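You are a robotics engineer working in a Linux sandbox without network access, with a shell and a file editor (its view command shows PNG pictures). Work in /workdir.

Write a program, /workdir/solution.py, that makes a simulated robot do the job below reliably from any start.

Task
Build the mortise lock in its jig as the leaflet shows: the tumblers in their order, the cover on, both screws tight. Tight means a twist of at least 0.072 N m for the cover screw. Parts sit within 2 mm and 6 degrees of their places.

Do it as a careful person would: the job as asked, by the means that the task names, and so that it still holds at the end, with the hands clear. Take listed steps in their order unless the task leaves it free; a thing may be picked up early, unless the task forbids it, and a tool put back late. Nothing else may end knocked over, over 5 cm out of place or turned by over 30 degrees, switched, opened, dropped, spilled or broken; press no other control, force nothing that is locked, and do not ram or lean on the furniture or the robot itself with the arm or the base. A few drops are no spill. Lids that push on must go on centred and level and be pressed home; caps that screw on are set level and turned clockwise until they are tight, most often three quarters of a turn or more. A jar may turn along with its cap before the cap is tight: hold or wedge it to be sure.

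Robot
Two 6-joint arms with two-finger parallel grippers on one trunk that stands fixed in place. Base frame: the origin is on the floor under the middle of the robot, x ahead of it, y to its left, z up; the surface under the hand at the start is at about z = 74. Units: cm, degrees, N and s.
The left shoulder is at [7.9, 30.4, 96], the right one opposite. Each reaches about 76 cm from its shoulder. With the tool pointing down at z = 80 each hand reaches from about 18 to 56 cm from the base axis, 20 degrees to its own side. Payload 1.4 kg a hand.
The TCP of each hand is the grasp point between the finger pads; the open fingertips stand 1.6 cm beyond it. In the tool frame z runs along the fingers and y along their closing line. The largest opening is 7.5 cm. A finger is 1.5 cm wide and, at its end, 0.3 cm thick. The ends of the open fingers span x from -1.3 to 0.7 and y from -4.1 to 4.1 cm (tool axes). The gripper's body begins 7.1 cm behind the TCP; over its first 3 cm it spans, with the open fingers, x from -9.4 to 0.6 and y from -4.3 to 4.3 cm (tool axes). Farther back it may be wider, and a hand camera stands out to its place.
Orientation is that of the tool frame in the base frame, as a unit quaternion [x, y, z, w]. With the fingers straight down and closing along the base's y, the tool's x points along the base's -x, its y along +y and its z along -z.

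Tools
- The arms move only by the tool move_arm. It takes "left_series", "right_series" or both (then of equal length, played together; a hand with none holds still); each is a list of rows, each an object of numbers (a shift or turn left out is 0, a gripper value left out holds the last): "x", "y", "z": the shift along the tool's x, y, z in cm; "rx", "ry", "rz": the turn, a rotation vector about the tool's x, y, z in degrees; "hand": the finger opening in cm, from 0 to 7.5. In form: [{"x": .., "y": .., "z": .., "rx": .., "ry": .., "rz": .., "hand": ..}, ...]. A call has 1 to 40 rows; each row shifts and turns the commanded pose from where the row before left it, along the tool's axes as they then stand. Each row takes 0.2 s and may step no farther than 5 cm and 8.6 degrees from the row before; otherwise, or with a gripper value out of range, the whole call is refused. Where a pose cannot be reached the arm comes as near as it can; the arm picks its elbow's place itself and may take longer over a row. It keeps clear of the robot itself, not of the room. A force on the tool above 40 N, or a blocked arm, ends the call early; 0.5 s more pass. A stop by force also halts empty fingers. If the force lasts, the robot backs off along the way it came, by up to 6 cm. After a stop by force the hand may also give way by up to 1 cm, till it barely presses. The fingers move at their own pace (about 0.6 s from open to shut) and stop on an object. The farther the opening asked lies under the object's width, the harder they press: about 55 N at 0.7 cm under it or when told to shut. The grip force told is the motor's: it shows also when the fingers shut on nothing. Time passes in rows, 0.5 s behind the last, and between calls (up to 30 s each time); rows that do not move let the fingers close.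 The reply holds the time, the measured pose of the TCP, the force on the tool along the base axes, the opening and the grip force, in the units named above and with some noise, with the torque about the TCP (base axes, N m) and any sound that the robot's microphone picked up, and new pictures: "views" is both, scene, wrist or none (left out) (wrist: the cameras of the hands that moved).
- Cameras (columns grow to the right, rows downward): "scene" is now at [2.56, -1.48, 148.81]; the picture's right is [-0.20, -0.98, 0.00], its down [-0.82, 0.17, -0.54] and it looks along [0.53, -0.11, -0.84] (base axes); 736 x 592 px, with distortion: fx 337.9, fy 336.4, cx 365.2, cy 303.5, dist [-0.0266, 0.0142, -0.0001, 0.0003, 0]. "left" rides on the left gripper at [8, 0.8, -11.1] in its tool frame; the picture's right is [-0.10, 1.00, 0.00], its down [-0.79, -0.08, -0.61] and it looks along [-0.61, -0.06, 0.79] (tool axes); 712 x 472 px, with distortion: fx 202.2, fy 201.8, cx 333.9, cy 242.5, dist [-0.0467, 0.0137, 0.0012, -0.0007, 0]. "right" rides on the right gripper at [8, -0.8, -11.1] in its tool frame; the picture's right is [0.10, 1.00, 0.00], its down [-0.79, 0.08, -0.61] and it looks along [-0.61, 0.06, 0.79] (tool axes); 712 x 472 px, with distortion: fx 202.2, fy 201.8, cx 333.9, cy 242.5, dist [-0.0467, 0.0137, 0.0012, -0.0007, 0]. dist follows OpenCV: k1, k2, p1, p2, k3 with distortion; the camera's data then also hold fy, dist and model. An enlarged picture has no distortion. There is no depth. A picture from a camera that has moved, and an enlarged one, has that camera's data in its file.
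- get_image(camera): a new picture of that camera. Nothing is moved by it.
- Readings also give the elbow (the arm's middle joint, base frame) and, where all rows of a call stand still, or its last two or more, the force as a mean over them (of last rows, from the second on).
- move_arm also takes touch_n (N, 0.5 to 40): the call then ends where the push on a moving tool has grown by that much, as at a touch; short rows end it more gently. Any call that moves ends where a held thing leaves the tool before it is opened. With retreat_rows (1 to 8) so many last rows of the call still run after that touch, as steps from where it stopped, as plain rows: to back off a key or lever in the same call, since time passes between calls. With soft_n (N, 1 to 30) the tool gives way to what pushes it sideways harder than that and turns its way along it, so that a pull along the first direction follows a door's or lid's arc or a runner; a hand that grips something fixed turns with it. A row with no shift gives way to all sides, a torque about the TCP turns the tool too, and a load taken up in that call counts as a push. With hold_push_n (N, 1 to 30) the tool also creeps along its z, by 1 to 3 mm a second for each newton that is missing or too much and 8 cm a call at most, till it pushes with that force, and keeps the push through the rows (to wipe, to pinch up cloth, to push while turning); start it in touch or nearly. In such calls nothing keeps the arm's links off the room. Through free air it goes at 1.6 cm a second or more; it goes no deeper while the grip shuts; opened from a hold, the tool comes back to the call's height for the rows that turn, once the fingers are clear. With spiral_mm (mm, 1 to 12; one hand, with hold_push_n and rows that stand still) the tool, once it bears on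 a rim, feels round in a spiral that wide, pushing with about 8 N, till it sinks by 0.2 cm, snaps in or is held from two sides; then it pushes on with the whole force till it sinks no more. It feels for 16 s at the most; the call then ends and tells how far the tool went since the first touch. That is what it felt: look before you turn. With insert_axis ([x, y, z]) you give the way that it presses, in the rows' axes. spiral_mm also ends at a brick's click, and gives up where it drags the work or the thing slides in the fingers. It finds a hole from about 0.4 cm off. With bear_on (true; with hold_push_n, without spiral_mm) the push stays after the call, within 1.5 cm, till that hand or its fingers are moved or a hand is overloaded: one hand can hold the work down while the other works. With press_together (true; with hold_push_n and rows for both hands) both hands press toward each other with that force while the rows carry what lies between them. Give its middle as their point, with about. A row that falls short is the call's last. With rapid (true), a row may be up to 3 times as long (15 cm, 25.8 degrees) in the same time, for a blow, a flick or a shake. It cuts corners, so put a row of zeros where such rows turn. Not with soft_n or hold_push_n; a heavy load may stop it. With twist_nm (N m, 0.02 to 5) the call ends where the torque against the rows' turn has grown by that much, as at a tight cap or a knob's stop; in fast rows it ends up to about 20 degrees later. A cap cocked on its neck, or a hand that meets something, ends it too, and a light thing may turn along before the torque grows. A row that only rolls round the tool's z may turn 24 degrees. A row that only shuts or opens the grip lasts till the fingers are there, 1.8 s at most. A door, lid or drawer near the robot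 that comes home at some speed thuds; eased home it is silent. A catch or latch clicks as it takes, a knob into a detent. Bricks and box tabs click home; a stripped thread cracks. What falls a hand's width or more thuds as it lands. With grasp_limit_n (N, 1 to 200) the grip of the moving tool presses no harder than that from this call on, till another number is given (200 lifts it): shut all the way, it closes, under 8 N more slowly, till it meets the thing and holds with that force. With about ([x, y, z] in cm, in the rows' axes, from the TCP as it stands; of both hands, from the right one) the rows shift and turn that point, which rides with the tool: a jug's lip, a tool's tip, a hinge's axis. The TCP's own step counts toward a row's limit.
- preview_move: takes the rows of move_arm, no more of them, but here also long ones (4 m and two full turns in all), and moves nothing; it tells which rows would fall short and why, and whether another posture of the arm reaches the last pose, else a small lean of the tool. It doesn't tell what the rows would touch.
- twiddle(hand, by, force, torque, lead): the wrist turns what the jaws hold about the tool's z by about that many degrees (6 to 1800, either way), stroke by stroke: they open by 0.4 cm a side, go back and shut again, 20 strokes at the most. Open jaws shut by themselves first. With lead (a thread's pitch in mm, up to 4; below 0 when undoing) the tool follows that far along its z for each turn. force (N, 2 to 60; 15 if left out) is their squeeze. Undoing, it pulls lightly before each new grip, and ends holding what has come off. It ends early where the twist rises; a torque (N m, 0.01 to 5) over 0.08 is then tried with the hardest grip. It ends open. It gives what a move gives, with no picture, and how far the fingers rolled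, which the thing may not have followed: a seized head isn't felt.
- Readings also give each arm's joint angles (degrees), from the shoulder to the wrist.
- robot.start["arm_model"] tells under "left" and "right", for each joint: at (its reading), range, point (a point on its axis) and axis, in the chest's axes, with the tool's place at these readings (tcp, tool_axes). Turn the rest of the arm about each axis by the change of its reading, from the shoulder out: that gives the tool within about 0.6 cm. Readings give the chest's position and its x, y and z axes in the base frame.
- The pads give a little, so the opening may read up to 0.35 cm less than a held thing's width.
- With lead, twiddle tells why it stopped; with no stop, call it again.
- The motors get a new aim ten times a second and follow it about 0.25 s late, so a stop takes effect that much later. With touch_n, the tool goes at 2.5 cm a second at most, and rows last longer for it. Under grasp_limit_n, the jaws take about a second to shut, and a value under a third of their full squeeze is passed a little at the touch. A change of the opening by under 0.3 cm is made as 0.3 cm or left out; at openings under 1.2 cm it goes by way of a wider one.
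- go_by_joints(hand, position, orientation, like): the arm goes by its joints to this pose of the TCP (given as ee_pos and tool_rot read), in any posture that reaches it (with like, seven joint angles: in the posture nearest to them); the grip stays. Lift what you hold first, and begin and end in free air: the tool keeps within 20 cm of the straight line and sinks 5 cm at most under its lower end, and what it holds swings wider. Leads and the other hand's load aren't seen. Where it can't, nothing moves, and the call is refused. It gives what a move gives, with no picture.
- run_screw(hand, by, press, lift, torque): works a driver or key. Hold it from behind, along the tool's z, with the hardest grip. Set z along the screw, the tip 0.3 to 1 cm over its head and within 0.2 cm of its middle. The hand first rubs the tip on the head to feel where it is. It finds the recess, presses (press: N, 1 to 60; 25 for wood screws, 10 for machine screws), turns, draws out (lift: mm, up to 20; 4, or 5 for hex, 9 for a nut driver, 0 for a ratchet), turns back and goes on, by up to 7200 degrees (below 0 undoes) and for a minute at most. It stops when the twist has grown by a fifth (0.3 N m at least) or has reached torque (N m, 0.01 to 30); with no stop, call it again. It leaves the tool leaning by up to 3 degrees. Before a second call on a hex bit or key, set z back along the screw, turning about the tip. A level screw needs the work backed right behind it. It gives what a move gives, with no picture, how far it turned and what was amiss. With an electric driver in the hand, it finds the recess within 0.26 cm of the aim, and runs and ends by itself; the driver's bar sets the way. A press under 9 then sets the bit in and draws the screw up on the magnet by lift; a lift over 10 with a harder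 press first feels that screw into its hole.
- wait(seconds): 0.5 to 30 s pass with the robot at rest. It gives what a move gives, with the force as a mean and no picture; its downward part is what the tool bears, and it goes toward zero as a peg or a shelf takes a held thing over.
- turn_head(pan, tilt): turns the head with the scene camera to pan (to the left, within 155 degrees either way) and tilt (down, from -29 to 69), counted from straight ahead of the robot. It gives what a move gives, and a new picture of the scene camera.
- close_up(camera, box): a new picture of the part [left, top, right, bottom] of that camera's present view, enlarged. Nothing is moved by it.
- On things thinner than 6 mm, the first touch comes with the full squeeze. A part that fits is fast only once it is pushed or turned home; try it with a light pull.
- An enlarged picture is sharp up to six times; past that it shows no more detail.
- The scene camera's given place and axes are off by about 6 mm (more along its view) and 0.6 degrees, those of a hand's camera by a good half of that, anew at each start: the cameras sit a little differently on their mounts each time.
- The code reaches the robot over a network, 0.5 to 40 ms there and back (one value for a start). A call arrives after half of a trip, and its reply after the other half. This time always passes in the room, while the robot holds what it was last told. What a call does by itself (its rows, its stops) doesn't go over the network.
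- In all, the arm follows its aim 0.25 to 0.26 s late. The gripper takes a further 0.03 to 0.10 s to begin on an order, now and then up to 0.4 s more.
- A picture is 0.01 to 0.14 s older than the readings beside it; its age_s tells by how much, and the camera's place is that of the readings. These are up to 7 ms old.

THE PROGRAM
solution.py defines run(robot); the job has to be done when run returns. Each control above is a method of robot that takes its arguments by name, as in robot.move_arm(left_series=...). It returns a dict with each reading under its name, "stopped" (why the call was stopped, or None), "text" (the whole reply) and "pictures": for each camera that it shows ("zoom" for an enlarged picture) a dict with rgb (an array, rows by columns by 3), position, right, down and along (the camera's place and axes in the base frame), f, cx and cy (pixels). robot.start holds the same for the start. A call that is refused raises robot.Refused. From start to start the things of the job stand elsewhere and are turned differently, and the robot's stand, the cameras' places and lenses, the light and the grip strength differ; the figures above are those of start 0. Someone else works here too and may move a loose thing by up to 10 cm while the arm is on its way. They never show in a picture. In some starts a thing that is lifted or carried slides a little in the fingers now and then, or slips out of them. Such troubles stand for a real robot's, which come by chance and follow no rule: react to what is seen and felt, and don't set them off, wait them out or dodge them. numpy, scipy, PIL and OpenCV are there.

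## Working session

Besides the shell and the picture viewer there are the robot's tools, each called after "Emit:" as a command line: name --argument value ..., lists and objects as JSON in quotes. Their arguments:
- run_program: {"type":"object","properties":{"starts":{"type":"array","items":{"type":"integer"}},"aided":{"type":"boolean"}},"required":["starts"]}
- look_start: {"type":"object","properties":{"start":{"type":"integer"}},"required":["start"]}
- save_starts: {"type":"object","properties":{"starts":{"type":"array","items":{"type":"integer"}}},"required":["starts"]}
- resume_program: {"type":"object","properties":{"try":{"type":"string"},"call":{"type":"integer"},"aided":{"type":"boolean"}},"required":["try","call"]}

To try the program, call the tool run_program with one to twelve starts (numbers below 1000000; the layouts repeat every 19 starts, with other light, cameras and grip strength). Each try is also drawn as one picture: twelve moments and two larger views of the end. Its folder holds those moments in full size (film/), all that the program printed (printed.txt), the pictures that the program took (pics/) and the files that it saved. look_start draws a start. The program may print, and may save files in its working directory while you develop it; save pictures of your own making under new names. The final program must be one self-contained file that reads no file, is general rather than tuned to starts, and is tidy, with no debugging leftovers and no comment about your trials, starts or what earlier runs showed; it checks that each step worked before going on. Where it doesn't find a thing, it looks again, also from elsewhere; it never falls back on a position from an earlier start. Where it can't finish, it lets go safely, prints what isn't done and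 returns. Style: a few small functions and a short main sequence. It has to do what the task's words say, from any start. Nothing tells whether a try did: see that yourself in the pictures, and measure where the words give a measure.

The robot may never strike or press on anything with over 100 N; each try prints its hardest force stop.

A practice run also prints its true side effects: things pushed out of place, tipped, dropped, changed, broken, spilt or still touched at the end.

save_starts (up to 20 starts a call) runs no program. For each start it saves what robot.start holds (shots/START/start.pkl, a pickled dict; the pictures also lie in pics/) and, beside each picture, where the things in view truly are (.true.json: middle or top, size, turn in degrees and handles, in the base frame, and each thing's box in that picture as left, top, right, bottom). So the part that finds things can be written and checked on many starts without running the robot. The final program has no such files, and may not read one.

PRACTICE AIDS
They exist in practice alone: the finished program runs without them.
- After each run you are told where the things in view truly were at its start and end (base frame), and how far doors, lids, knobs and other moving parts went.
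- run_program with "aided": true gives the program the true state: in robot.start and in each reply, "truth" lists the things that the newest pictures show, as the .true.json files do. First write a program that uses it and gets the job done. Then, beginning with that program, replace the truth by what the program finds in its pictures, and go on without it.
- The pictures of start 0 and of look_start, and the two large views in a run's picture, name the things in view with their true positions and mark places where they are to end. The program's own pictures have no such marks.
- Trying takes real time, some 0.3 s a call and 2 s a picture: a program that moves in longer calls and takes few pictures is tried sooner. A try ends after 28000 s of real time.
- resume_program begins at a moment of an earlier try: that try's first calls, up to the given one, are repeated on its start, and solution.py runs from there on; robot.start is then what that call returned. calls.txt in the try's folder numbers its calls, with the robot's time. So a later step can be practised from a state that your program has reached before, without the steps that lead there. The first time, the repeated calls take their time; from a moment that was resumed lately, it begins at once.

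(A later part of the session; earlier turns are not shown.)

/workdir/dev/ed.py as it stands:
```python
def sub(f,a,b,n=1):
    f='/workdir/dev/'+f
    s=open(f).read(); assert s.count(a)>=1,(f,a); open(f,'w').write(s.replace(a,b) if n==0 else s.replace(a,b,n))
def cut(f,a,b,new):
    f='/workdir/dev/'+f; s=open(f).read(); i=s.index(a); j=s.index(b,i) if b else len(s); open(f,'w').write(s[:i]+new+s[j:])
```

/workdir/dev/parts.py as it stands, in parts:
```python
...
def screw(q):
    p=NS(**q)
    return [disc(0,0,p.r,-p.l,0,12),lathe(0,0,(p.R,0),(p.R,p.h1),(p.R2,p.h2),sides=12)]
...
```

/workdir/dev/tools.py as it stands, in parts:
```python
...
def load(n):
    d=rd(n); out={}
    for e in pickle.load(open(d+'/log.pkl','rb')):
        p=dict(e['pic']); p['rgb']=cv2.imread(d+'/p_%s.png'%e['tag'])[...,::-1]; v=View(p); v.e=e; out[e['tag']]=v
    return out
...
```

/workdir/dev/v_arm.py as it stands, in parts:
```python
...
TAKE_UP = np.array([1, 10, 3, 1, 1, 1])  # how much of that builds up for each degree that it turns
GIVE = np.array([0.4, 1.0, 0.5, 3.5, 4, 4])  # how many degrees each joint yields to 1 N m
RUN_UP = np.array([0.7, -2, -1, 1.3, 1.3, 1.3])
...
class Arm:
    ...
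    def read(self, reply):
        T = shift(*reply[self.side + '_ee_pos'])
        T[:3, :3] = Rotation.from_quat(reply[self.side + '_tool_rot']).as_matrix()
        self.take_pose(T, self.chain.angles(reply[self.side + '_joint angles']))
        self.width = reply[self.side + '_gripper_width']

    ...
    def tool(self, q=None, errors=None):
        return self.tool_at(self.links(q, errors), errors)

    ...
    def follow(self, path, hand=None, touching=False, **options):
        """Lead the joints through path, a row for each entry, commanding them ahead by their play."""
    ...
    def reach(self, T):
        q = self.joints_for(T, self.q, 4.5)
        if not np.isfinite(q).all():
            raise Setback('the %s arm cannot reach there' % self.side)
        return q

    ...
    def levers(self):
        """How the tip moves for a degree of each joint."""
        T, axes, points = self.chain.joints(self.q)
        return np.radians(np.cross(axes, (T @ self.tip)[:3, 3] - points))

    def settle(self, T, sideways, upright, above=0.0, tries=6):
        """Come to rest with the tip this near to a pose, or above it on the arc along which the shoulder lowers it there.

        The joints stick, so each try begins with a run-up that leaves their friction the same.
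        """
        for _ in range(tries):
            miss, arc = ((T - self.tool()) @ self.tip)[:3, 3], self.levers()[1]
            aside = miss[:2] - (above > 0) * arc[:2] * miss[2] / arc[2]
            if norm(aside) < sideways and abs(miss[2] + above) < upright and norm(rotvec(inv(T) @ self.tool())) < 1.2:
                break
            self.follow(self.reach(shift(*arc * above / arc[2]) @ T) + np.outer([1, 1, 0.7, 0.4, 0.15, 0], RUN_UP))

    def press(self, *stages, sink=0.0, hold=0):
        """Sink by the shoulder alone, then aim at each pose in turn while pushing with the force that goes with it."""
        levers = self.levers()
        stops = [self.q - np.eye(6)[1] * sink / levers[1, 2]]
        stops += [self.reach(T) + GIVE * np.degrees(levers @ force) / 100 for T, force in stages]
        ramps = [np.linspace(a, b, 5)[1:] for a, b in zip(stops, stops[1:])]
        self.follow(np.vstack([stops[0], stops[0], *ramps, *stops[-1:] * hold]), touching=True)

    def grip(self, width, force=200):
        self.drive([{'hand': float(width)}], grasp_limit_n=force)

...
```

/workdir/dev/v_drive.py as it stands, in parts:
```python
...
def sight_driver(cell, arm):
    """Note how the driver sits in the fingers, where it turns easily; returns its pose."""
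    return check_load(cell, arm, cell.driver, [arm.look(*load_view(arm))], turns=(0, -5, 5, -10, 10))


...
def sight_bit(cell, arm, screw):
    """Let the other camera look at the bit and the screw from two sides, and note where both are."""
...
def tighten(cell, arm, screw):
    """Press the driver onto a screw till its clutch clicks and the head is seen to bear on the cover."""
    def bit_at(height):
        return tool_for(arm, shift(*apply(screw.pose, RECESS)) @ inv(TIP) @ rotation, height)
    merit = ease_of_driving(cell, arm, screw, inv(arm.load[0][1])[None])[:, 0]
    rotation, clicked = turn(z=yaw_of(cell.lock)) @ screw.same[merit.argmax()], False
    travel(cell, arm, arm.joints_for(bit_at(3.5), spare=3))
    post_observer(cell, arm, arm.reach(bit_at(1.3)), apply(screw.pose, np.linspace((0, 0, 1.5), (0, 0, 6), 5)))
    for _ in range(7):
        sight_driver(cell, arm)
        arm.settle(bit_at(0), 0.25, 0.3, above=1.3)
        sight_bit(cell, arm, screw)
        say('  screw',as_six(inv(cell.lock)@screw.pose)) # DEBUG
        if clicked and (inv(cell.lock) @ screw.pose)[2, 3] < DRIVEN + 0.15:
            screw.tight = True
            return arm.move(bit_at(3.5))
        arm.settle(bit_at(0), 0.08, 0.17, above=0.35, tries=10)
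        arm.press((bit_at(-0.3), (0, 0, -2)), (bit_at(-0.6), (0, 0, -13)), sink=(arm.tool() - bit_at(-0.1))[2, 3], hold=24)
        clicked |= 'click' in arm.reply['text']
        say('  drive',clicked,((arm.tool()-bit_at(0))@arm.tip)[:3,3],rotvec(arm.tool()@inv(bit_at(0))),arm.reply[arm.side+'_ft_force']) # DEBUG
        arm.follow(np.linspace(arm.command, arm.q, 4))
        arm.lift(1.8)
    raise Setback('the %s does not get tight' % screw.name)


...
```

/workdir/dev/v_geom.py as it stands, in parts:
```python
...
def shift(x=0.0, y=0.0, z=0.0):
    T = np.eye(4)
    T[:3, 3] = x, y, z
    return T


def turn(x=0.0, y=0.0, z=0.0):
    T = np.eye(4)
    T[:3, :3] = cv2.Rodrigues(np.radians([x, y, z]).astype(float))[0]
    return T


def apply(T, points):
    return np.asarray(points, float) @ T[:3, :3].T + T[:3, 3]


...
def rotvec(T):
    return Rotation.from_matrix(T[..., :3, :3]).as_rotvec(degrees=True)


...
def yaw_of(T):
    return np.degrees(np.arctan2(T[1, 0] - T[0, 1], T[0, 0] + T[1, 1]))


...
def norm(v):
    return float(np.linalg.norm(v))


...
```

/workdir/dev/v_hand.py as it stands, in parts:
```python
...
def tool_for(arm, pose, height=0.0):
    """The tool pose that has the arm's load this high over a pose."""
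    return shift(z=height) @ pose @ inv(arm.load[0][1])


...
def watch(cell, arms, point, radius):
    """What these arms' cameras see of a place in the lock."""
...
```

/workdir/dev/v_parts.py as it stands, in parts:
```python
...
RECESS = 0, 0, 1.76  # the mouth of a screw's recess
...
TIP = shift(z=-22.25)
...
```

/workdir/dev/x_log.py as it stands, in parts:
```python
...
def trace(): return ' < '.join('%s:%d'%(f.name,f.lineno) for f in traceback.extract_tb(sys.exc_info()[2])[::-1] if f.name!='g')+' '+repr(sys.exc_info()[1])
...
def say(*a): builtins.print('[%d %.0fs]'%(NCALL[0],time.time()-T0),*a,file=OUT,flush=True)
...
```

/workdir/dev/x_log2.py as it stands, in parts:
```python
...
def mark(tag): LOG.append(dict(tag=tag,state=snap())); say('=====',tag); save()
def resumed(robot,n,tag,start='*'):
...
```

```bash
cd /workdir/dev; for s in 57 59 61 62 63 64; do echo "== $s"; ./lg 048_start$s | sed -n '1,/= driver/p' | grep settle | awk '{n[NF-2]++} END{for(k=0;k<=10;k++) printf "%d ",n[k]; print ""}';  ./lg 048_start$s | sed -n '/= driver/,$p' | grep "settle\|drive\|screw" | head -16; done; grep -l "drive True" ../runs/*/log.txt
```

```text
== 57
5 16 21 12 7 2 3 1 3 0 0 
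675 ===== driver
694 settle 68,37,149
697 screw [-3.81 7.89 .84 1.37 -1.34 -.03]
700 settle 8,19,34 18,3,42 8,8,29
701 drive True [-.17 .02 -1.24] [-.67 1.29 1.3 ] [-.5, -1.1, 12.1]
705 settle 29,66,168 36,19,124
708 screw [-3.81 7.9 .33 .4 -1.35 -.04]
713 settle 78,35,119 44,2,128
716 screw [3.79 -7.92 .84 -3.46 .34 -.14]
718 settle 21,13,33 11,-0,34
719 drive True [-.06 .04 -1.07] [-.11 1.21 1.92] [-1.9, -.4, 12.3]
723 settle 0,6,137 77,31,159
726 screw [3.8 -7.89 .3 -1.18 .29 -.02]
731 settle 6,-2,47
== 59
9 11 16 17 9 5 2 1 7 0 0 
763 ===== driver
784 settle 115,70,232 37,22,125
787 screw [-3.82 7.9 .86 .07 .41 -.02]
789 settle -4,-12,30 12,12,30
790 drive False [2.37 -.25 -1.43] [-.62 -2.25 -.5 ] [-3.5, -2.7, 11.0]
794 settle 45,18,183 54,30,142
797 screw [-3.84 7.9 .87 -.14 .6 -.06]
798 settle 13,11,40
799 drive True [.59 1.16 -1.26] [.76 -.02 1.55] [-3.5, -1.0, 11.5]
802 settle 62,24,149
805 sight_bit:1482 < tighten:1498 < drive_screws:1564 < <lambda>:1615 < persist:1596 Setback('the bit is not to be seen')
812 settle 83,-7,118 16,-6,59
839 settle 73,61,196 25,29,113
842 screw [-3.82 7.89 .37 -.67 -.62 .02]
847 settle 35,6,30 -10,19,24 23,-4,56 6,22,33 17,1,35
848 drive True [.5 .96 -.9 ] [.82 -.25 2.19] [-5.5, -3.3, 12.8]
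== 61
8 21 32 9 6 3 5 0 10 0 0 
950 ===== driver
964 apply:27 < bit_at:1492 < tighten:1493 < drive_screws:1564 < <lambda>:1615 < persist:1596 < run:1615 TypeError("'NoneType' object is not subscriptable")
== 62
2 5 17 9 4 1 10 0 10 0 0 
732 ===== driver
750 settle 10,23,106
753 screw [-3.8 7.91 .89 .39 -.27 .06]
763 settle 6,-2,51 -1,33,33 20,-3,43 -8,2,29 53,16,42 -31,-21,22 25,27,37 8,-5,45 2,-7,34 7,-2,22
764 drive False [1.01 -.27 -1.11] [-.6 -.36 -.74] [-2.3, -2.3, 12.9]
767 settle 34,6,150
770 screw [-3.81 7.89 .87 -.78 -.89 .03]
778 settle 56,12,45 -22,-17,-10 30,18,83 -26,1,-4 30,2,20 32,10,78 -11,-1,7 15,2,26
779 drive False [.8 -.13 -1.37] [-.07 .09 -.45] [.1, -1.6, 11.9]
784 settle 64,9,176 42,4,94 60,23,160
787 screw [-3.84 7.88 .86 -1.27 -.07 -.04]
795 settle 2,5,15 30,6,36 -26,-11,-5 27,13,91 23,-9,24 -21,5,16 41,15,73 12,6,45
796 drive True [-.31 . -1.3 ] [.36 1.77 .08] [.1, -1.7, 13.6]
800 settle -16,-11,110 60,10,140
803 screw [-3.83 7.89 .38 . -.74 .04]
811 settle -9,42,134 -19,2,58 31,16,132
== 63
8 17 15 8 4 3 2 0 7 0 0 
617 ===== driver
635 settle 17,5,120
638 screw [-3.83 7.92 .88 .03 .22 -.16]
648 settle 21,7,16 -9,27,39 18,-2,45 -18,-8,1 25,17,59 1,19,13 15,5,71 8,23,41 13,-5,35 -28,-15,-2
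649 drive True [-.43 -.05 -1.32] [-.5 1.49 1.35] [-1.3, -3.4, 13.2]
654 settle -22,-16,122 52,53,182 26,43,139
658 screw [-3.8 7.91 .36 -.31 .12 -.03]
663 settle 15,47,156 22,32,108
666 sight_bit:1482 < tighten:1498 < drive_screws:1564 < <lambda>:1615 < persist:1596 Setback('the bit is not to be seen')
672 settle -10,-25,27 15,15,70
697 settle 53,17,143
700 screw [3.81 -7.86 .86 -1.31 -.76 .06]
703 settle 2,16,49 9,-13,27 12,3,37
704 drive True [-.24 .03 -.78] [.16 1.13 1.01] [-2.4, -3.5, 14.0]
708 settle 25,8,228 38,11,124
711 watch:1342 < sight_bit:1479 < tighten:1498 < drive_screws:1564 < <lambda>:1615 < persist:1596 Setback('the left camera has lost the lock')
== 64
6 8 28 9 0 3 1 0 6 0 0 
596 ===== driver
615 settle 65,12,132 20,27,118
618 screw [-3.81 7.9 .89 -.66 .1 -.11]
621 settle -15,3,26 55,17,69 -0,9,23
622 drive True [-.12 -.23 -1.29] [-1.63 1.14 1.93] [-2.5, -1.7, 13.6]
627 settle 8,11,241 18,4,93 37,45,141
630 screw [-3.79 7.89 .36 -.06 .21 .05]
636 settle 53,42,126 16,-9,109 39,32,126
639 screw [3.8 -7.91 .85 -3.54 .49 -.08]
640 settle 23,9,47
641 drive True [.12 -.12 -1.16] [-1.14 1.04 2.13] [-2.5, -.6, 13.2]
646 settle 3,12,87 59,18,170 43,20,140
649 screw [3.8 -7.86 .3 -.49 .02 -.03]
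659 settle 5,-0,87 15,1,9 -3,-6,74 52,-5,96 -2,13,15 -14,-24,45
../runs/046_start19/log.txt
../runs/048_start57/log.txt
../runs/048_start59/log.txt
../runs/048_start62/log.txt
../runs/048_start63/log.txt
../runs/048_start64/log.txt
```

```bash
cd /workdir/dev; cat > x36.py <<'E'


def run(robot):
    global GIVE
    cell=resumed(robot,48,'0785l',59); arm=cell.arms[1]; screw=cell.screws[0]
    def bit_at(height): return tool_for(arm, shift(*apply(screw.pose, RECESS)) @ inv(TIP) @ rotation, height)
    try:
        arm.grip(0)
        rotation=turn(z=yaw_of(arm.tool()@arm.load[0][1]))
        sight_driver(cell,arm)
        arm.settle(bit_at(0), 0.25, 0.3, above=1.3)
        R=RUN_UP
        V=dict(now=np.outer([1,1,.7,.4,.15,0],R),
               slow=np.outer([.5,1,1,.85,.7,.55,.4,.3,.2,.12,.06,0],R),
               small=np.outer([.5,1,1,.8,.6,.4,.25,.12,0],R*[1,1,.8,.6,.6,.6]),
               down=np.outer([.5,1,1,.85,.7,.55,.4,.3,.2,.12,.06,0],R*[1,1,1,-1,1,1]),
               up=np.outer([.5,1,1,.85,.7,.55,.4,.3,.2,.12,.06,0],R*[1,1,-1,1,1,1]),
               dither=np.outer([1,-.85,.7,-.6,.5,-.4,.3,-.2,.12,-.06,0],R*[1,0,1,1,1,1])+np.outer([.5,1,1,.85,.7,.55,.4,.3,.2,.1,0],R*[0,1,0,0,0,0]))
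        for name,path in V.items():
            Q=[];P=[]
            for k in range(10):
                arm.follow((arm.q if k else arm.reach(bit_at(1.3)))+path); Q.append(arm.q); P.append(((arm.tool()-bit_at(1.3))@arm.tip)[:3,3])
            Q=np.array(Q[1:]);P=np.array(P[1:]); arc=arm.levers()[1]; A=P[:,:2]-np.outer(P[:,2],arc[:2]/arc[2])
            say(name,'q std',Q.std(0),'tip std',P.std(0),'aside',A.std(0))
        arm.settle(bit_at(0), 0.25, 0.3, above=1.3)
        sight_bit(cell, arm, screw)
        arm.settle(bit_at(0), 0.1, 0.25, above=0.35, tries=14)
        sink=(arm.tool() - bit_at(-0.1))[2, 3]; say('base',arm.reply['right_ft_force'],arm.reply['right_ft_torque'])
        for g in ([.5,.75,.75,5.7,5.7,5.7],[.5,.75,.75,7,5.7,5.7],[.5,.75,.75,4.7,4.7,4.7],[.4,1,.5,3.5,4,4]):
            GIVE=np.array(g)
            arm.press((bit_at(-0.3), (0, 0, -2)), (bit_at(-0.6), (0, 0, -13)), sink=sink, hold=8); sink=0
            say(g,'cmd-q',arm.command-arm.q,'tip',((arm.tool()-bit_at(0))@arm.tip)[:3,3],rotvec(arm.tool()@inv(bit_at(0))),arm.reply['right_ft_force'],arm.reply['right_ft_torque'],'click' in arm.reply['text'])
            held=arm.load; sight_driver(cell,arm); arm.load=held
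            watch(cell,[arm.other],apply(screw.pose,RECESS)+[0,0,1.5],4.5)
            cmd=arm.reach(bit_at(-0.6))+GIVE*np.degrees(arm.levers()@[0,0,-2])/100
            arm.follow(np.linspace(arm.command,cmd,6)[1:],touching=True)
            say('  relaxed',((arm.tool()-bit_at(0))@arm.tip)[:3,3],arm.reply['right_ft_force'])
    except Exception: say(trace())
    mark('end')
E
./m x_log x_log2 x36
```

```text
(no output)
```

Emit:
resume_program --try "048_start59" --call 785

```text
start 59: the program ran to its end; ended at 1593 s after 70 calls; force stops 0; side effects: mortise tools power is still touched; picture: runs/051_start59/film.png
truly, at the start (base frame, cm): latch bolt middle [60.7, 17.6, 75.2], turned 1.0 degrees; bolt spring middle [55.0, 22.2, 75.1], turned -83.0 degrees; spindle follower middle [44.4, 5.0, 75.1], turned 41.0 degrees; return rocker middle [53.9, 30.4, 75.2], turned -171.0 degrees; throw cam middle [34.2, 26.2, 74.7], turned -21.0 degrees; clutch motor middle [35.6, 19.4, 74.7], turned 64.0 degrees; deadbolt middle [56.3, -27.8, 75.2], turned 42.0 degrees; brass tumbler middle [45.8, -33.5, 75.4], turned -86.0 degrees; black tumbler middle [46.2, -39.0, 75.4], turned -86.0 degrees; steel tumbler middle [45.4, -28.0, 75.4], turned -86.0 degrees; bolt switch middle [36.5, -42.3, 74.7], turned 22.0 degrees; mortise cover middle [39.0, -9.9, 76.2], turned 99.0 degrees; cover screw middle [58.1, -37.3, 74.9], turned 115.0 degrees; cover plate rest middle [39.1, -8.6, 74.7], turned -88.0 degrees; latch parts board middle [50.3, 24.0, 74.5], turned -83.0 degrees; mortise case middle [55.3, -5.0, 76.0], turned -90.0 degrees
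truly, at the end (base frame, cm): latch bolt middle [53.0, 0.8, 75.8], turned -90.0 degrees; deadbolt middle [54.0, -9.6, 75.8], turned -90.0 degrees; mortise cover middle [55.5, -5.0, 77.4], turned -90.0 degrees; cover screw middle [61.0, -18.6, 74.8], turned -151.0 degrees; cover screw middle [51.7, 2.9, 76.5], turned 31.0 degrees; electric cross screwdriver middle [51.8, 3.0, 92.5], turned -30.0 degrees; way bar (green end pushed in: it drives in; red: o middle [51.5, 2.5, 87.5], slid to 0.5 (shut -0.5, open 0.5); electric cross screwdriver shaft middle [51.7, 2.9, 82.1], turned to -1435.7 degrees (shut 0.0, open 360.0); latch parts board middle [50.3, 24.2, 74.5], turned -83.0 degrees; mortise case middle [55.3, -5.0, 76.0], turned -90.0 degrees; cover plate rest middle [39.1, -8.6, 74.7], turned -88.0 degrees; mortise lock leaflet middle [77.3, -0.9, 87.3], turned -93.0 degrees; bolt parts board middle [50.2, -34.7, 74.8], turned -86.0 degrees
truly, parts that move: way bar (green end pushed in: it drives in; red: o slides from -5 (shut) to 5 (open) mm: 5 at the start, 5 to 5 on the way, 5 at the end; electric cross screwdriver shaft turns from 0 (shut) to 360 (open) degrees: 0 at the start, -1435.7 to 0 on the way, -1435.7 at the end
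```

```bash
cd /workdir/dev; ./lg 051 xxx
```

```text
786 grip 0 4.19 53.5
787 refine 0787r q .77 [-.03 -.07 .01 -.24 .21 -.15]
787 settle 
797 now q std [.09 .07 .19 .28 .14 .12] tip std [.1 .07 .06] aside [.09 .07]
807 slow q std [.07 .13 .13 .14 .13 .15] tip std [.06 .06 .08] aside [.04 .07]
817 small q std [.07 .12 .09 .21 .15 .06] tip std [.07 .06 .12] aside [.05 .06]
827 down q std [.07 .13 .12 .24 .12 .1 ] tip std [.08 .06 .12] aside [.07 .06]
837 up q std [.08 .12 .22 .17 .15 .16] tip std [.05 .08 .05] aside [.05 .08]
847 dither q std [.07 .13 .19 .12 .11 .09] tip std [.11 .07 .16] aside [.08 .07]
848 settle 28,20,124
849 lock 0849l q .77 [.09 -.1 -.32 .2 -.13 .1 ]
851 post_observer h90 t-15 [-11. 6. 23.] own [-6. -11. 13.]
852 lock 0852l q .82 [-.13 .03 -.17 -.05 -.15 -.08]
852 refine 0849l,0852l q .81 [-.11 .14 -.08 .31 -.43 .15]
852 refine 0849l,0852l q .81 [-.11 .14 -.08 .31 -.43 .15]
852 refine 0849l,0852l q .86 [-.04 . .4 .86 -.52 .08]
852 refine 0849l,0852l q .87 [-.04 .01 .19 .01 -.7 .03]
852 refine 0849l,0852l q .86 [-.04 .01 -.04 -.51 -.83 .04]
852 refine 0849l,0852l q .86 [-.04 .02 -.27 -.8 -1.07 -.02]
852 refine 0849l,0852l q .86 [-.05 .02 -.28 -.51 -.29 .05]
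854 settle 54,5,70 10,15,38
854 base [-1.0, 1.2, -1.6] [.02, .02, -.02]
855 STOPPED move_arm stopped in row 18 (right hand): the arm was blocked; the commanded pose is now the measured one
855 BLOCKED clock: 1592.7
left_ee_pos: [40.81, 13.54, 89.93]
left_tool_rot: [-.691, .713, -.108, -.052]
left_ft_force: [.3, .7, -.4]
left_mean force: [1.31, -.41, -.09]
left_ft_torque: [-.01, -.01, .0]
left_gripper_width: 7.46
left_gripper_force: .2
left_joint angles: [14.0, 17.9, .0, 105.9, 48.7, 78.5, 102.9]
left_elbow: [15.8, 27.51, 121.1]
right_ee_pos: [52.54, 3.15, 93.66]
right_tool_rot: [-.382, .746, .297, .457]
right_ft_force: [.3, .0, .2]
right_mean force: [-1.08, -.27, 11.64]
right_ft_torque: [-.04, .03, .01]
right_gripper_width: 4.19
right_gripper_force: 53.7
right_joint angles: [27.9, 32.1, .0, 96.3, -10.8, 60.7, -8.4]
right_elbow: [20.2, -22.51, 118.4]
right joints 
855 follow:691 < press:750 < run:2003 Setback('the way of the right arm is blocked')
855 ===== end
```

```bash
cd /workdir/dev; cat > x36.py <<'E'


def run(robot):
    global GIVE
    cell=resumed(robot,48,'0785l',59); arm=cell.arms[1]; screw=cell.screws[0]
    def bit_at(height): return tool_for(arm, shift(*apply(screw.pose, RECESS)) @ inv(TIP) @ rotation, height)
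    try:
        arm.grip(0)
        rotation=turn(z=yaw_of(arm.tool()@arm.load[0][1]))
        sight_driver(cell,arm)
        arm.settle(bit_at(0), 0.25, 0.3, above=1.3)
        R=RUN_UP; rng=np.random.default_rng(0)
        V=dict(now=np.outer([1,1,.7,.4,.15,0],R),
               slow=np.outer([.5,1,1,.85,.7,.55,.4,.3,.2,.12,.06,0],R))
        for name,path in V.items():
          for gain in 1,.5:
            out=[]
            for rep in range(3):
              T=shift(*rng.uniform(-.6,.6,2))@bit_at(1.5+rng.uniform(0,1)); goal=arm.reach(T); arc=arm.levers()[1]; row=[]
              for k in range(7):
                arm.follow(arm.q+(gain if k else 1)*(goal-arm.q)+path); m=((arm.tool()-T)@arm.tip)[:3,3]; row.append('%.0f/%.0f'%(100*norm(m[:2]-m[2]*arc[:2]/arc[2]),100*m[2]))
              say(name,gain,' '.join(row))
        arm.settle(bit_at(0), 0.25, 0.3, above=1.3)
        sight_bit(cell, arm, screw)
        arm.settle(bit_at(0), 0.1, 0.25, above=0.35, tries=14)
        sink=(arm.tool() - bit_at(-0.1))[2, 3]; say('base',arm.reply['right_ft_force'],arm.reply['right_ft_torque'])
        for g in ([.5,.75,.75,4.4,4.7,4.7],[.5,.75,.75,4.8,4.7,4.7],[.5,.75,1,4.4,4.7,4.7],[.5,.75,.75,5.2,4.7,4.7],[.5,.85,.85,4.4,4.7,4.7]):
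            GIVE=np.array(g)
            try: arm.press((bit_at(-0.3), (0, 0, -2)), (bit_at(-0.6), (0, 0, -13)), sink=sink, hold=14)
            except Setback: pass
            sink=0
            say(g,'cmd-q',arm.command-arm.q,'tip',((arm.tool()-bit_at(0))@arm.tip)[:3,3],rotvec(arm.tool()@inv(bit_at(0))),arm.reply['right_mean force'],arm.reply['right_ft_torque'],'click' in arm.reply['text'])
            held=arm.load; sight_driver(cell,arm); arm.load=held
            watch(cell,[arm.other],apply(screw.pose,RECESS)+[0,0,1.5],4.5)
            cmd=arm.reach(bit_at(-0.6))+GIVE*np.degrees(arm.levers()@[0,0,-2])/100
            arm.follow(np.linspace(arm.command,cmd,6)[1:],touching=True)
            say('  relaxed',((arm.tool()-bit_at(0))@arm.tip)[:3,3],arm.reply['right_ft_force'])
    except Exception: say(trace())
    mark('end')
E
./m x_log x_log2 x36
```

```text
(no output)
```

Emit:
resume_program --try "048_start59" --call 785

```text
start 59: the program ran to its end; ended at 1665 s after 113 calls; force stops 0; side effects: mortise tools power is still touched; picture: runs/052_start59/film.png
truly, at the start (base frame, cm): latch bolt middle [60.7, 17.6, 75.2], turned 1.0 degrees; bolt spring middle [55.0, 22.2, 75.1], turned -83.0 degrees; spindle follower middle [44.4, 5.0, 75.1], turned 41.0 degrees; return rocker middle [53.9, 30.4, 75.2], turned -171.0 degrees; throw cam middle [34.2, 26.2, 74.7], turned -21.0 degrees; clutch motor middle [35.6, 19.4, 74.7], turned 64.0 degrees; deadbolt middle [56.3, -27.8, 75.2], turned 42.0 degrees; brass tumbler middle [45.8, -33.5, 75.4], turned -86.0 degrees; black tumbler middle [46.2, -39.0, 75.4], turned -86.0 degrees; steel tumbler middle [45.4, -28.0, 75.4], turned -86.0 degrees; bolt switch middle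 [36.5, -42.3, 74.7], turned 22.0 degrees; mortise cover middle [39.0, -9.9, 76.2], turned 99.0 degrees; cover screw middle [58.1, -37.3, 74.9], turned 115.0 degrees; cover plate rest middle [39.1, -8.6, 74.7], turned -88.0 degrees; latch parts board middle [50.3, 24.0, 74.5], turned -83.0 degrees; mortise case middle [55.3, -5.0, 76.0], turned -90.0 degrees
truly, at the end (base frame, cm): latch bolt middle [53.0, 0.8, 75.8], turned -90.0 degrees; deadbolt middle [54.0, -9.6, 75.8], turned -90.0 degrees; mortise cover middle [55.5, -5.0, 77.4], turned -90.0 degrees; cover screw middle [61.0, -18.6, 74.8], turned -151.0 degrees; cover screw middle [51.7, 2.9, 76.4], turned -108.0 degrees; electric cross screwdriver middle [51.6, 3.2, 92.3], turned -29.0 degrees; way bar (green end pushed in: it drives in; red: o middle [51.4, 2.7, 87.2], slid to 0.5 (shut -0.5, open 0.5); electric cross screwdriver shaft middle [51.6, 3.0, 81.9], turned to -2335.4 degrees (shut 0.0, open 360.0); latch parts board middle [50.3, 24.2, 74.5], turned -83.0 degrees; mortise case middle [55.3, -5.0, 76.0], turned -90.0 degrees; cover plate rest middle [39.1, -8.6, 74.7], turned -88.0 degrees; mortise lock leaflet middle [77.3, -0.9, 87.3], turned -93.0 degrees; bolt parts board middle [50.2, -34.7, 74.8], turned -86.0 degrees
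truly, parts that move: way bar (green end pushed in: it drives in; red: o slides from -5 (shut) to 5 (open) mm: 5 at the start, 5 to 5 on the way, 5 at the end; electric cross screwdriver shaft turns from 0 (shut) to 360 (open) degrees: 0 at the start, -2335.4 to 0 on the way, -2335.4 at the end
```

```bash
cd /workdir/dev; ./lg 052 "^left\|^right\|refine 0...l"
```

```text
786 grip 0 4.19 53.5
787 refine 0787r q .78 [-.03 -.07 .01 -.25 .21 -.17]
787 settle 
794 now 1 28/-20 10/-16 17/4 17/20 25/-11 20/-7 11/7
801 now 1 18/-22 6/9 31/-18 15/-3 11/34 19/-35 17/8
808 now 1 7/10 17/18 10/-3 6/18 15/-2 8/-26 22/-15
815 now .5 14/-20 9/24 24/24 9/19 8/24 8/-0 8/-7
822 now .5 9/21 19/-39 9/17 8/-3 16/6 4/3 5/-3
829 now .5 16/21 15/-4 21/-48 4/6 7/12 8/-0 6/-10
836 slow 1 17/43 6/-3 28/-31 4/12 20/10 10/12 13/-19
843 slow 1 17/-16 15/-13 18/37 11/7 14/2 18/-21 12/-11
850 slow 1 9/8 8/14 7/11 9/5 7/-30 8/19 11/-8
857 slow .5 7/25 8/2 1/14 5/-14 21/18 13/7 16/8
864 slow .5 19/-8 8/-7 5/7 15/-14 16/-8 10/22 12/7
871 slow .5 4/-1 15/3 14/-20 4/2 9/6 7/-12 9/-12
872 settle 39,17,127
873 lock 0873l q .78 [.18 -.04 -.28 .3 .06 .01]
875 post_observer h89 t-15 [-12. 6. 23.] own [-6. -11. 13.]
876 lock 0876l q .82 [-.26 -.03 -.36 .09 -.16 .06]
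878 settle 2,13,33 15,13,51
878 base [-.2, -.8, -2.6] [-.05, .1, -.02]
879 [.5, .75, .75, 4.4, 4.7, 4.7] cmd-q [-.02 4.84 5.12 8.6 2.95 -.59] tip [.04 -.28 -1.34] [-.7 .64 .43] [-3.09, -1.82, 12.22] [-.51, .38, .05] False
880 refine 0880r q .78 [-.01 -.15 .07 -.81 .12 -.2 ]
881 lock 0881l q .82 [.01 .15 .09 -.02 -.05 .02]
882 relaxed [.04 .31 -.87] [1.6, .8, -3.9]
883 [.5, .75, .75, 4.8, 4.7, 4.7] cmd-q [.2 4.91 4.72 9.5 4.01 .44] tip [-.09 -.01 -1.36] [-.87 -.09 1.94] [-1.09, -2.18, 11.81] [-.5, .35, .23] True
884 refine 0884r q .77 [-.02 -.15 .08 -1.05 .29 -.34]
885 lock 0885l q .82 [-.01 .07 . .02 -.09 -.09]
886 relaxed [.12 .27 -.95] [1.6, .3, -4.0]
887 [.5, .75, 1, 4.4, 4.7, 4.7] cmd-q [.14 5.08 5.32 9.73 3.95 .81] tip [.09 -.11 -1.4 ] [-.78 -.62 1.91] [-1.84, -2.18, 12.89] [-.43, .29, .24] True
888 refine 0888r q .77 [-.06 -.23 .11 -1.03 .36 -.38]
889 lock 0889l q .82 [-.01 .1 . .02 -.08 -.06]
890 relaxed [.16 .43 -.89] [2.6, .2, -5.2]
891 [.5, .75, .75, 5.2, 4.7, 4.7] cmd-q [. 4.94 4.5 11.03 3.87 .83] tip [.03 -.06 -1.4 ] [-.9 -.39 1.94] [-3.93, -2.95, 10.78] [-.37, .18, .23] True
892 refine 0892r q .78 [-.06 -.22 .1 -1.01 .36 -.31]
893 lock 0893l q .81 [.01 .1 -.03 .02 -.12 -.03]
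894 relaxed [.24 .3 -.91] [.9, .5, -4.6]
895 [.5, .85, .85, 4.4, 4.7, 4.7] cmd-q [.04 5.59 4.93 9.46 3.98 .97] tip [.12 -.07 -1.42] [-.88 -.57 2.03] [-3.57, -2.58, 12.76] [-.49, .32, .24] True
896 refine 0896r q .78 [-.08 -.27 .12 -1.18 .54 -.38]
897 lock 0897l q .82 [.02 .1 -.01 .02 -.16 . ]
898 relaxed [.24 .31 -.97] [.4, 1.1, -3.2]
898 ===== end
```

```bash
cd /workdir/dev; cat > /tmp/e1.py <<'E'
from ed import *
sub('v_arm.py',"GIVE = np.array([0.4, 1.0, 0.5, 3.5, 4, 4])","GIVE = np.array([0.5, 0.75, 0.75, 4.6, 4.6, 4.6])")
sub('v_arm.py',"""        for _ in range(tries):
            miss, arc""","""        for gain in [1] + [0.55] * (tries - 1):
            miss, arc""")
sub('v_arm.py',"""            self.follow(self.reach(shift(*arc * above / arc[2]) @ T) + np.outer([1, 1, 0.7, 0.4, 0.15, 0], RUN_UP))""",
"""            goal = self.q + gain * (self.reach(shift(*arc * above / arc[2]) @ T) - self.q)
            self.follow(goal + np.outer([1, 1, 0.7, 0.45, 0.25, 0.1, 0], RUN_UP))""")
sub('v_drive.py',"arm.settle(bit_at(0), 0.08, 0.17, above=0.35, tries=10)","arm.settle(bit_at(0), 0.08, 0.22, above=0.4, tries=12)")
E
PYTHONPATH=$PYTHONPATH:. python3 /tmp/e1.py
cat > x_prof.py <<'E'


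import cProfile,pstats
_run=run
def run(robot):
    pr=cProfile.Profile(time.process_time); pr.enable()
    try: _run(robot)
    finally:
        pr.disable(); pstats.Stats(pr,stream=open('prof.txt','w')).sort_stats('cumtime').print_stats(70)
E
./m x_log x_log2 x_prof; python3 -c "import ast;ast.parse(open('/workdir/solution.py').read())"
```

```text
(no output)
```

Emit:
run_program --starts '[77,79]'

```text
start 77: the program ran to its end; ended at 357 s after 166 calls; force stops 1, the hardest at 43 N; side effects: none; picture: runs/053_start77/film.png
truly, at the start (base frame, cm): latch bolt middle [48.7, 18.3, 74.8], turned -23.0 degrees; bolt spring middle [38.0, 20.1, 75.1], turned -90.0 degrees; spindle follower middle [19.9, 17.3, 75.1], turned 12.0 degrees; return rocker middle [27.7, 37.3, 74.7], turned 41.0 degrees; throw cam middle [40.2, 26.3, 75.2], turned -89.0 degrees; clutch motor middle [34.2, 16.3, 75.2], turned -132.0 degrees; deadbolt middle [38.5, -27.8, 75.2], turned 180.0 degrees; brass tumbler middle [28.7, -31.5, 75.4], turned -90.0 degrees; black tumbler middle [28.7, -37.0, 75.4], turned -90.0 degrees; steel tumbler middle [28.7, -26.0, 75.5], turned -90.0 degrees; bolt switch middle [19.3, -36.7, 74.7], turned -123.0 degrees; mortise cover middle [25.6, -16.8, 76.2], turned 112.0 degrees; cover screw middle [29.0, -41.4, 74.9], turned -76.0 degrees; cover screw middle [44.9, -23.7, 74.3], turned -163.0 degrees; mortise case middle [40.3, -5.0, 76.0], turned -90.0 degrees; latch parts board middle [33.5, 22.5, 74.5], turned -90.0 degrees
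truly, at the end (base frame, cm): latch bolt middle [48.7, 18.3, 74.8], turned -23.0 degrees; bolt spring middle [38.0, 20.1, 75.1], turned -90.0 degrees; spindle follower middle [19.9, 17.3, 75.1], turned 12.0 degrees; return rocker middle [27.7, 37.3, 74.7], turned 41.0 degrees; throw cam middle [40.2, 26.3, 75.2], turned -89.0 degrees; clutch motor middle [34.2, 16.3, 75.2], turned -132.0 degrees; deadbolt middle [38.5, -27.8, 75.2], turned -180.0 degrees; brass tumbler middle [28.7, -31.5, 75.4], turned -90.0 degrees; black tumbler middle [28.7, -37.0, 75.4], turned -90.0 degrees; steel tumbler middle [28.8, -26.3, 75.4], turned -82.0 degrees; bolt switch middle [18.0, -35.6, 74.7], turned -121.0 degrees; mortise cover middle [32.3, -53.4, 74.7], turned 10.0 degrees; cover screw middle [29.0, -41.4, 74.8], turned -129.0 degrees; cover screw middle [44.9, -23.7, 74.3], turned -163.0 degrees; bolt parts board middle [33.0, -33.0, 74.8], turned -90.0 degrees
truly, parts that move: electric cross screwdriver shaft turns from 0 (shut) to 360 (open) degrees: 0 at the start, 0 to 0 on the way, 0 at the end; way bar (green end pushed in: it drives in; red: o slides from -5 (shut) to 5 (open) mm: 5 at the start, 5 to 5 on the way, 5 at the end
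Setback: the way of the right arm is blocked
The cover has slipped out.
Setback: the fingers did not close on the cover
Setback: the fingers did not close on the switch
Setback: the way of the right arm is blocked
Setback: the way of the right arm is blocked
Setback: the switch is not where it was
Not done: fit the switch, fit the motor, fit the latch, fit the spring, fit the follower, fit the cam, fit the rocker, fit the deadbolt, fit the brass tumbler, fit the black tumbler, fit the steel tumbler, fit the cover, fit the left screw, fit the right screw, tighten the left screw, tighten the right screw

start 79: the program ran to its end; ended at 1010 s after 556 calls; force stops 0; side effects: mortise cover is still touched; picture: runs/053_start79/film.png
truly, at the start (base frame, cm): latch bolt middle [35.6, 38.1, 74.8], turned -95.0 degrees; bolt spring middle [45.3, 19.8, 75.1], turned -89.0 degrees; spindle follower middle [42.4, 28.4, 75.6], turned -12.0 degrees; return rocker middle [42.6, 9.4, 74.6], turned -7.0 degrees; throw cam middle [37.5, 6.0, 74.7], turned 109.0 degrees; clutch motor middle [47.9, 38.1, 74.7], turned 1.0 degrees; deadbolt middle [47.4, -24.5, 75.2], turned 46.0 degrees; brass tumbler middle [35.7, -31.5, 75.4], turned -90.0 degrees; black tumbler middle [35.7, -37.0, 75.4], turned -90.0 degrees; steel tumbler middle [35.7, -26.0, 75.4], turned -90.0 degrees; bolt switch middle [43.9, -51.3, 74.7], turned -45.0 degrees; mortise cover middle [33.2, -12.6, 76.1], turned 65.0 degrees; cover screw middle [29.7, -28.4, 74.6], turned 134.0 degrees; cover screw middle [36.6, -50.7, 74.3], turned -23.0 degrees; bolt parts board middle [40.0, -33.0, 74.8], turned -90.0 degrees; cover plate rest middle [36.4, -5.6, 74.7], turned -105.0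 degrees
truly, at the end (base frame, cm): latch bolt middle [48.0, 0.7, 75.8], turned -90.0 degrees; bolt spring middle [53.4, 0.8, 75.6], turned -90.0 degrees; spindle follower middle [51.5, -2.2, 75.9], turned -89.0 degrees; return rocker middle [53.9, -5.1, 75.8], turned -90.0 degrees; throw cam middle [48.0, -6.6, 75.8], turned -91.0 degrees; clutch motor middle [47.8, -2.9, 75.7], turned -90.0 degrees; deadbolt middle [49.0, -9.7, 75.8], turned -90.0 degrees; brass tumbler middle [50.8, -9.7, 75.5], turned -89.0 degrees; black tumbler middle [50.9, -9.7, 75.8], turned -88.0 degrees; steel tumbler middle [50.8, -9.6, 76.1], turned -90.0 degrees; bolt switch middle [49.2, -12.5, 75.7], turned -90.0 degrees; mortise cover middle [50.5, -4.9, 80.1], turned -90.0 degrees; mortise case middle [50.3, -5.0, 76.0], turned -90.0 degrees; cover plate rest middle [36.4, -5.6, 74.7], turned -105.0 degrees; mortise lock leaflet middle [70.0, 6.8, 87.3], turned -98.0 degrees; latch parts board middle [40.8, 22.0, 74.5], turned -90.0 degrees
truly, parts that move: way bar (green end pushed in: it drives in; red: o slides from -5 (shut) to 5 (open) mm: 5 at the start, 5 to 5 on the way, 5 at the end; electric cross screwdriver shaft turns from 0 (shut) to 360 (open) degrees: 0 at the start, 0 to 0 on the way, 0 at the end
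Setback: the motor does not go in
Setback: the spring cannot be made out
Setback: the left camera finds no place to watch from
Setback: the left camera finds no place to watch from
Setback: there is no place for the cover
Setback: there is no place for the cover
Setback: there is no place for the cover
Setback: there is no place for the cover
Setback: there is no place for the cover
Setback: there is no place for the cover
Setback: there is no place for the cover
Giving up: there is no place for the cover
Setback: there is no place for the cover
Setback: there is no place for the cover
Setback: there is no place for the cover
Setback: there is no place for the cover
Setback: there is no place for the cover
Setback: there is no place for the cover
Setback: there is no place for the cover
Setback: there is no place for the cover
Setback: there is no place for the cover
The hands are not clear: there is no place for the cover
Not done: fit the cover, fit the left screw, fit the right screw, tighten the left screw, tighten the right screw
```

```bash
cd /workdir/dev; ./lg 053_start77 "^left\|^right\| lock 0" | cut -c1-200 | head -120
```

```text
13 stock steel tumbler 1.36
13 stock spring 1.09
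13 stock switch 1.10
13 stock left screw 1.10
15 eye [-.36 -.04 .08 .48 -.14 .38]
33 eye [-.17 .16 .24 -.3 -.15 -.6 ]
47 ===== uncover
49 guesses ['1.61', '1.59', '1.18', '1.04', '1.03']
49 refine 0049r q .91 [.01 -. . -.04 .28 .04]
49 refine 0049r q .91 [.01 -. . -.03 .27 .04]
49 seated False [-14.89 -11.49 -1.28 -.82 -.22 -157.51]
49 noted False [-14.89 -11.47 -1.3 -.6 -.29 -157.51]
49 spot cover True [26.58 -16.23 76.15] yaw -157 down [-.01 -. -1. ]
52 settle 6,-17,-3 -3,-2,-5
53 at grasp [.01 . .12]
54 grip 0 2.72 58.0
55 STOPPED move_arm stopped in row 6 (right hand): the held thing left the tool; the commanded pose is now the measured one
55 BLOCKED clock: 145.3
chest position: [-.01, .01
55 follow:691 < glide:710 < lift:725 < grasp:1468 < shift_part:1792 < uncover:1801 < persist:1827 Setback('the way of the right arm is blocked')
56 grip 0 .0 44.8
69 stock steel tumbler 1.36
69 stock spring 1.09
69 stock switch 1.08
69 stock right screw 1.11
71 guesses ['1.11', '1.11', '0.97', '0.87', '0.82']
71 refine 0071r q .49 [.33 .65 .05 -3.46 1.88 3.12]
71 refine 0071r q .50 [-.02 .14 -.06 -.41 .34 .03]
71 spot cover False
72 guesses ['1.09', '1.08', '1.07', '0.87', '0.87']
72 refine 0072r q .56 [.25 -.86 .16 3. 1.31 .45]
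72 refine 0072r q .64 [-.26 -1.13 1.25 -2.21 -2.39 -.98]
72 refine 0072r q .64 [-.17 -1.3 1.25 -1.44 -1.75 -.74]
72 seated False [-15.32 -10.34 -1.73 2.13 -4.37 -158.09]
72 noted False [-15.29 -10.35 -1.75 2.34 -4.44 -158.08]
72 spot cover True [26.15 -15.08 75.7 ] yaw -158 down [.02 -.06 -1. ]
74 settle 2,1,-0
77 at grasp [-.02 .05 .24]
78 grip 0 .0 44.3
79 grip 3.68 3.7 .1
80 grasp:1466 < shift_part:1792 < uncover:1801 < persist:1827 Setback('the fingers did not close on the cover')
82 guesses ['1.24', '1.14', '0.96', '0.93', '0.84']
82 refine 0082r q .90 [-. -.02 .04 -.13 .23 -.05]
82 refine 0082r q .90 [.07 -.52 .22 1.64 1.65 .82]
82 seated False [-15.69 -12.79 -1.23 1.33 .22 -170.08]
82 noted False [-15.68 -12.76 -1.25 1.57 .14 -170.08]
82 spot cover True [25.78 -17.53 76.2 ] yaw -170 down [.02 . -1. ]
85 settle -9,-16,-27 -7,-2,-15
86 at grasp [-.02 . .12]
87 grip 0 2.72 58.2
89 refine 0089r q .90 [.01 -.04 -.14 .12 -.53 -.09]
94 grip 4.22 4.21 .1
107 stock spring 1.09
107 stock switch 1.08
107 stock right screw 1.10
107 ===== switch
107 choose_move switch right w 1.0 pick h-68 t-30 place h21 t46 e96
109 guesses ['1.72', '1.38', '1.21', '0.92', '0.80']
109 refine 0109r q .88 [. -. -.25 .01 -.7 -.03]
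109 refine 0109r q .51 [.03 -.44 -.2 1.26 2.98 -8.22]
109 seated False [-20.17 -24.69 -1.34 .41 -.73 -32.99]
109 noted False [-20.2 -24.65 -1.36 .46 -.74 -32.98]
109 spot switch True [20.1 -36.83 74.41] yaw -33 down [-.01 -.01 -1. ]
109 choose_move switch right w 2.0 pick h57 t1 place h90 t0 e92
113 guesses ['1.75', '1.42', '1.32', '0.96', '0.93']
113 refine 0113r q .86 [.01 .01 -.04 -.48 -.18 -.13]
113 seated False [-20.07 -24.51 -1.05 -.4 .98 -32.54]
113 noted False [-20.13 -24.48 -1.07 -.35 .97 -32.54]
113 spot switch True [20.2 -36.65 74.69] yaw -32 down [.02 .01 -1. ]
113 choose_move switch right w 2.0 pick h58 t5 place h90 t6 e97
120 settle 84,-33,78 89,-34,103 87,-51,115 86,-53,112 85,-40,92 88,-36,92
123 at grasp [.88 -.36 2.32]
124 grip 0 .0 31.2
125 grip 3.0 3.0 .0
126 grasp:1466 < shift_part:1792 < fit_part:1808 < persist:1827 Setback('the fingers did not close on the switch')
126 choose_move switch right w 2.0 pick h58 t17 place h90 t18 e104
130 guesses ['1.67', '1.36', '1.26', '1.02', '1.02']
130 refine 0130r q .86 [.01 .04 -.06 -.51 -.04 -.04]
130 seated False [-20.49 -24.47 -1.08 -1.57 1.46 -33.26]
130 noted False [-20.55 -24.45 -1.09 -1.52 1.45 -33.26]
130 spot switch True [19.78 -36.61 74.67] yaw -33 down [.02 .03 -1. ]
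130 choose_move switch right w 2.0 pick h57 t16 place h90 t18 e104
137 settle 153,-111,26 148,-92,27 148,-74,39 148,-55,35 141,-38,37 143,-26,32
140 STOPPED move_arm stopped in row 4 (right hand): the force on the tool passed its limit at 43 N (the readings are from after the stop) (hand on the robot's body); the commanded pose is now the meas
140 BLOCKED clock: 299.2
chest position: [-.01, .0, 96.0
140 follow:691 < glide:710 < move:720 < grasp:1457 < shift_part:1792 < fit_part:1808 < persist:1827 Setback('the way of the right arm is blocked')
140 choose_move switch right w 2.0 pick h57 t16 place h90 t18 e104
144 guesses ['1.27', '1.26', '1.25', '1.04', '1.04']
144 refine 0144r q .87 [-. -. -. -.06 .29 .38]
144 refine 0144r q .89 [.01 .01 -.02 -.64 -.3 -.11]
144 refine 0144r q .89 [-. .02 -.02 .34 .9 .76]
144 seated False [-21.8 -23.08 -.94 -2.14 1.38 -31.67]
144 noted False [-21.86 -23.07 -.96 -2.09 1.37 -31.68]
144 spot switch True [18.48 -35.22 74.81] yaw -32 down [.01 .04 -1. ]
144 choose_move switch right w 1.0 pick h-32 t-31 place h-140 t-30 e93
145 STOPPED move_arm stopped in row 8 (right hand): the arm was blocked (arm near the robot's body); the commanded pose is now the measured one
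145 BLOCKED clock: 309.4
chest position: [-.01, .01, 
145 follow:691 < glide:710 < travel:1114 < approach:1423 < shift_part:1789 < fit_part:1808 < persist:1827 Setback('the way of the right arm is blocked')
145 choose_move switch right w 1.0 pick h-32 t-31 place h-140 t-30 e93
148 guesses []
148 spot switch False
149 guesses []
149 spot switch False
149 approach:1433 < shift_part:1789 < fit_part:1808 < persist:1827 Setback('the switch is not where it was')
161 stock spring 1.07
161 stock right screw 1.10
163 post_observer h-50 t29 [. 26. 19.] own [-1. . 20.]
164 view_of_lock:1175 < view_of_lock:1920 < watch:1520 < spot_in_lock:1375 < spot:1384 < search_for:1408 < shift_part:1788 < fit_part:1808 < persist:1827 < run:1860 TypeError("can't multiply sequence 
164 ===== end
```

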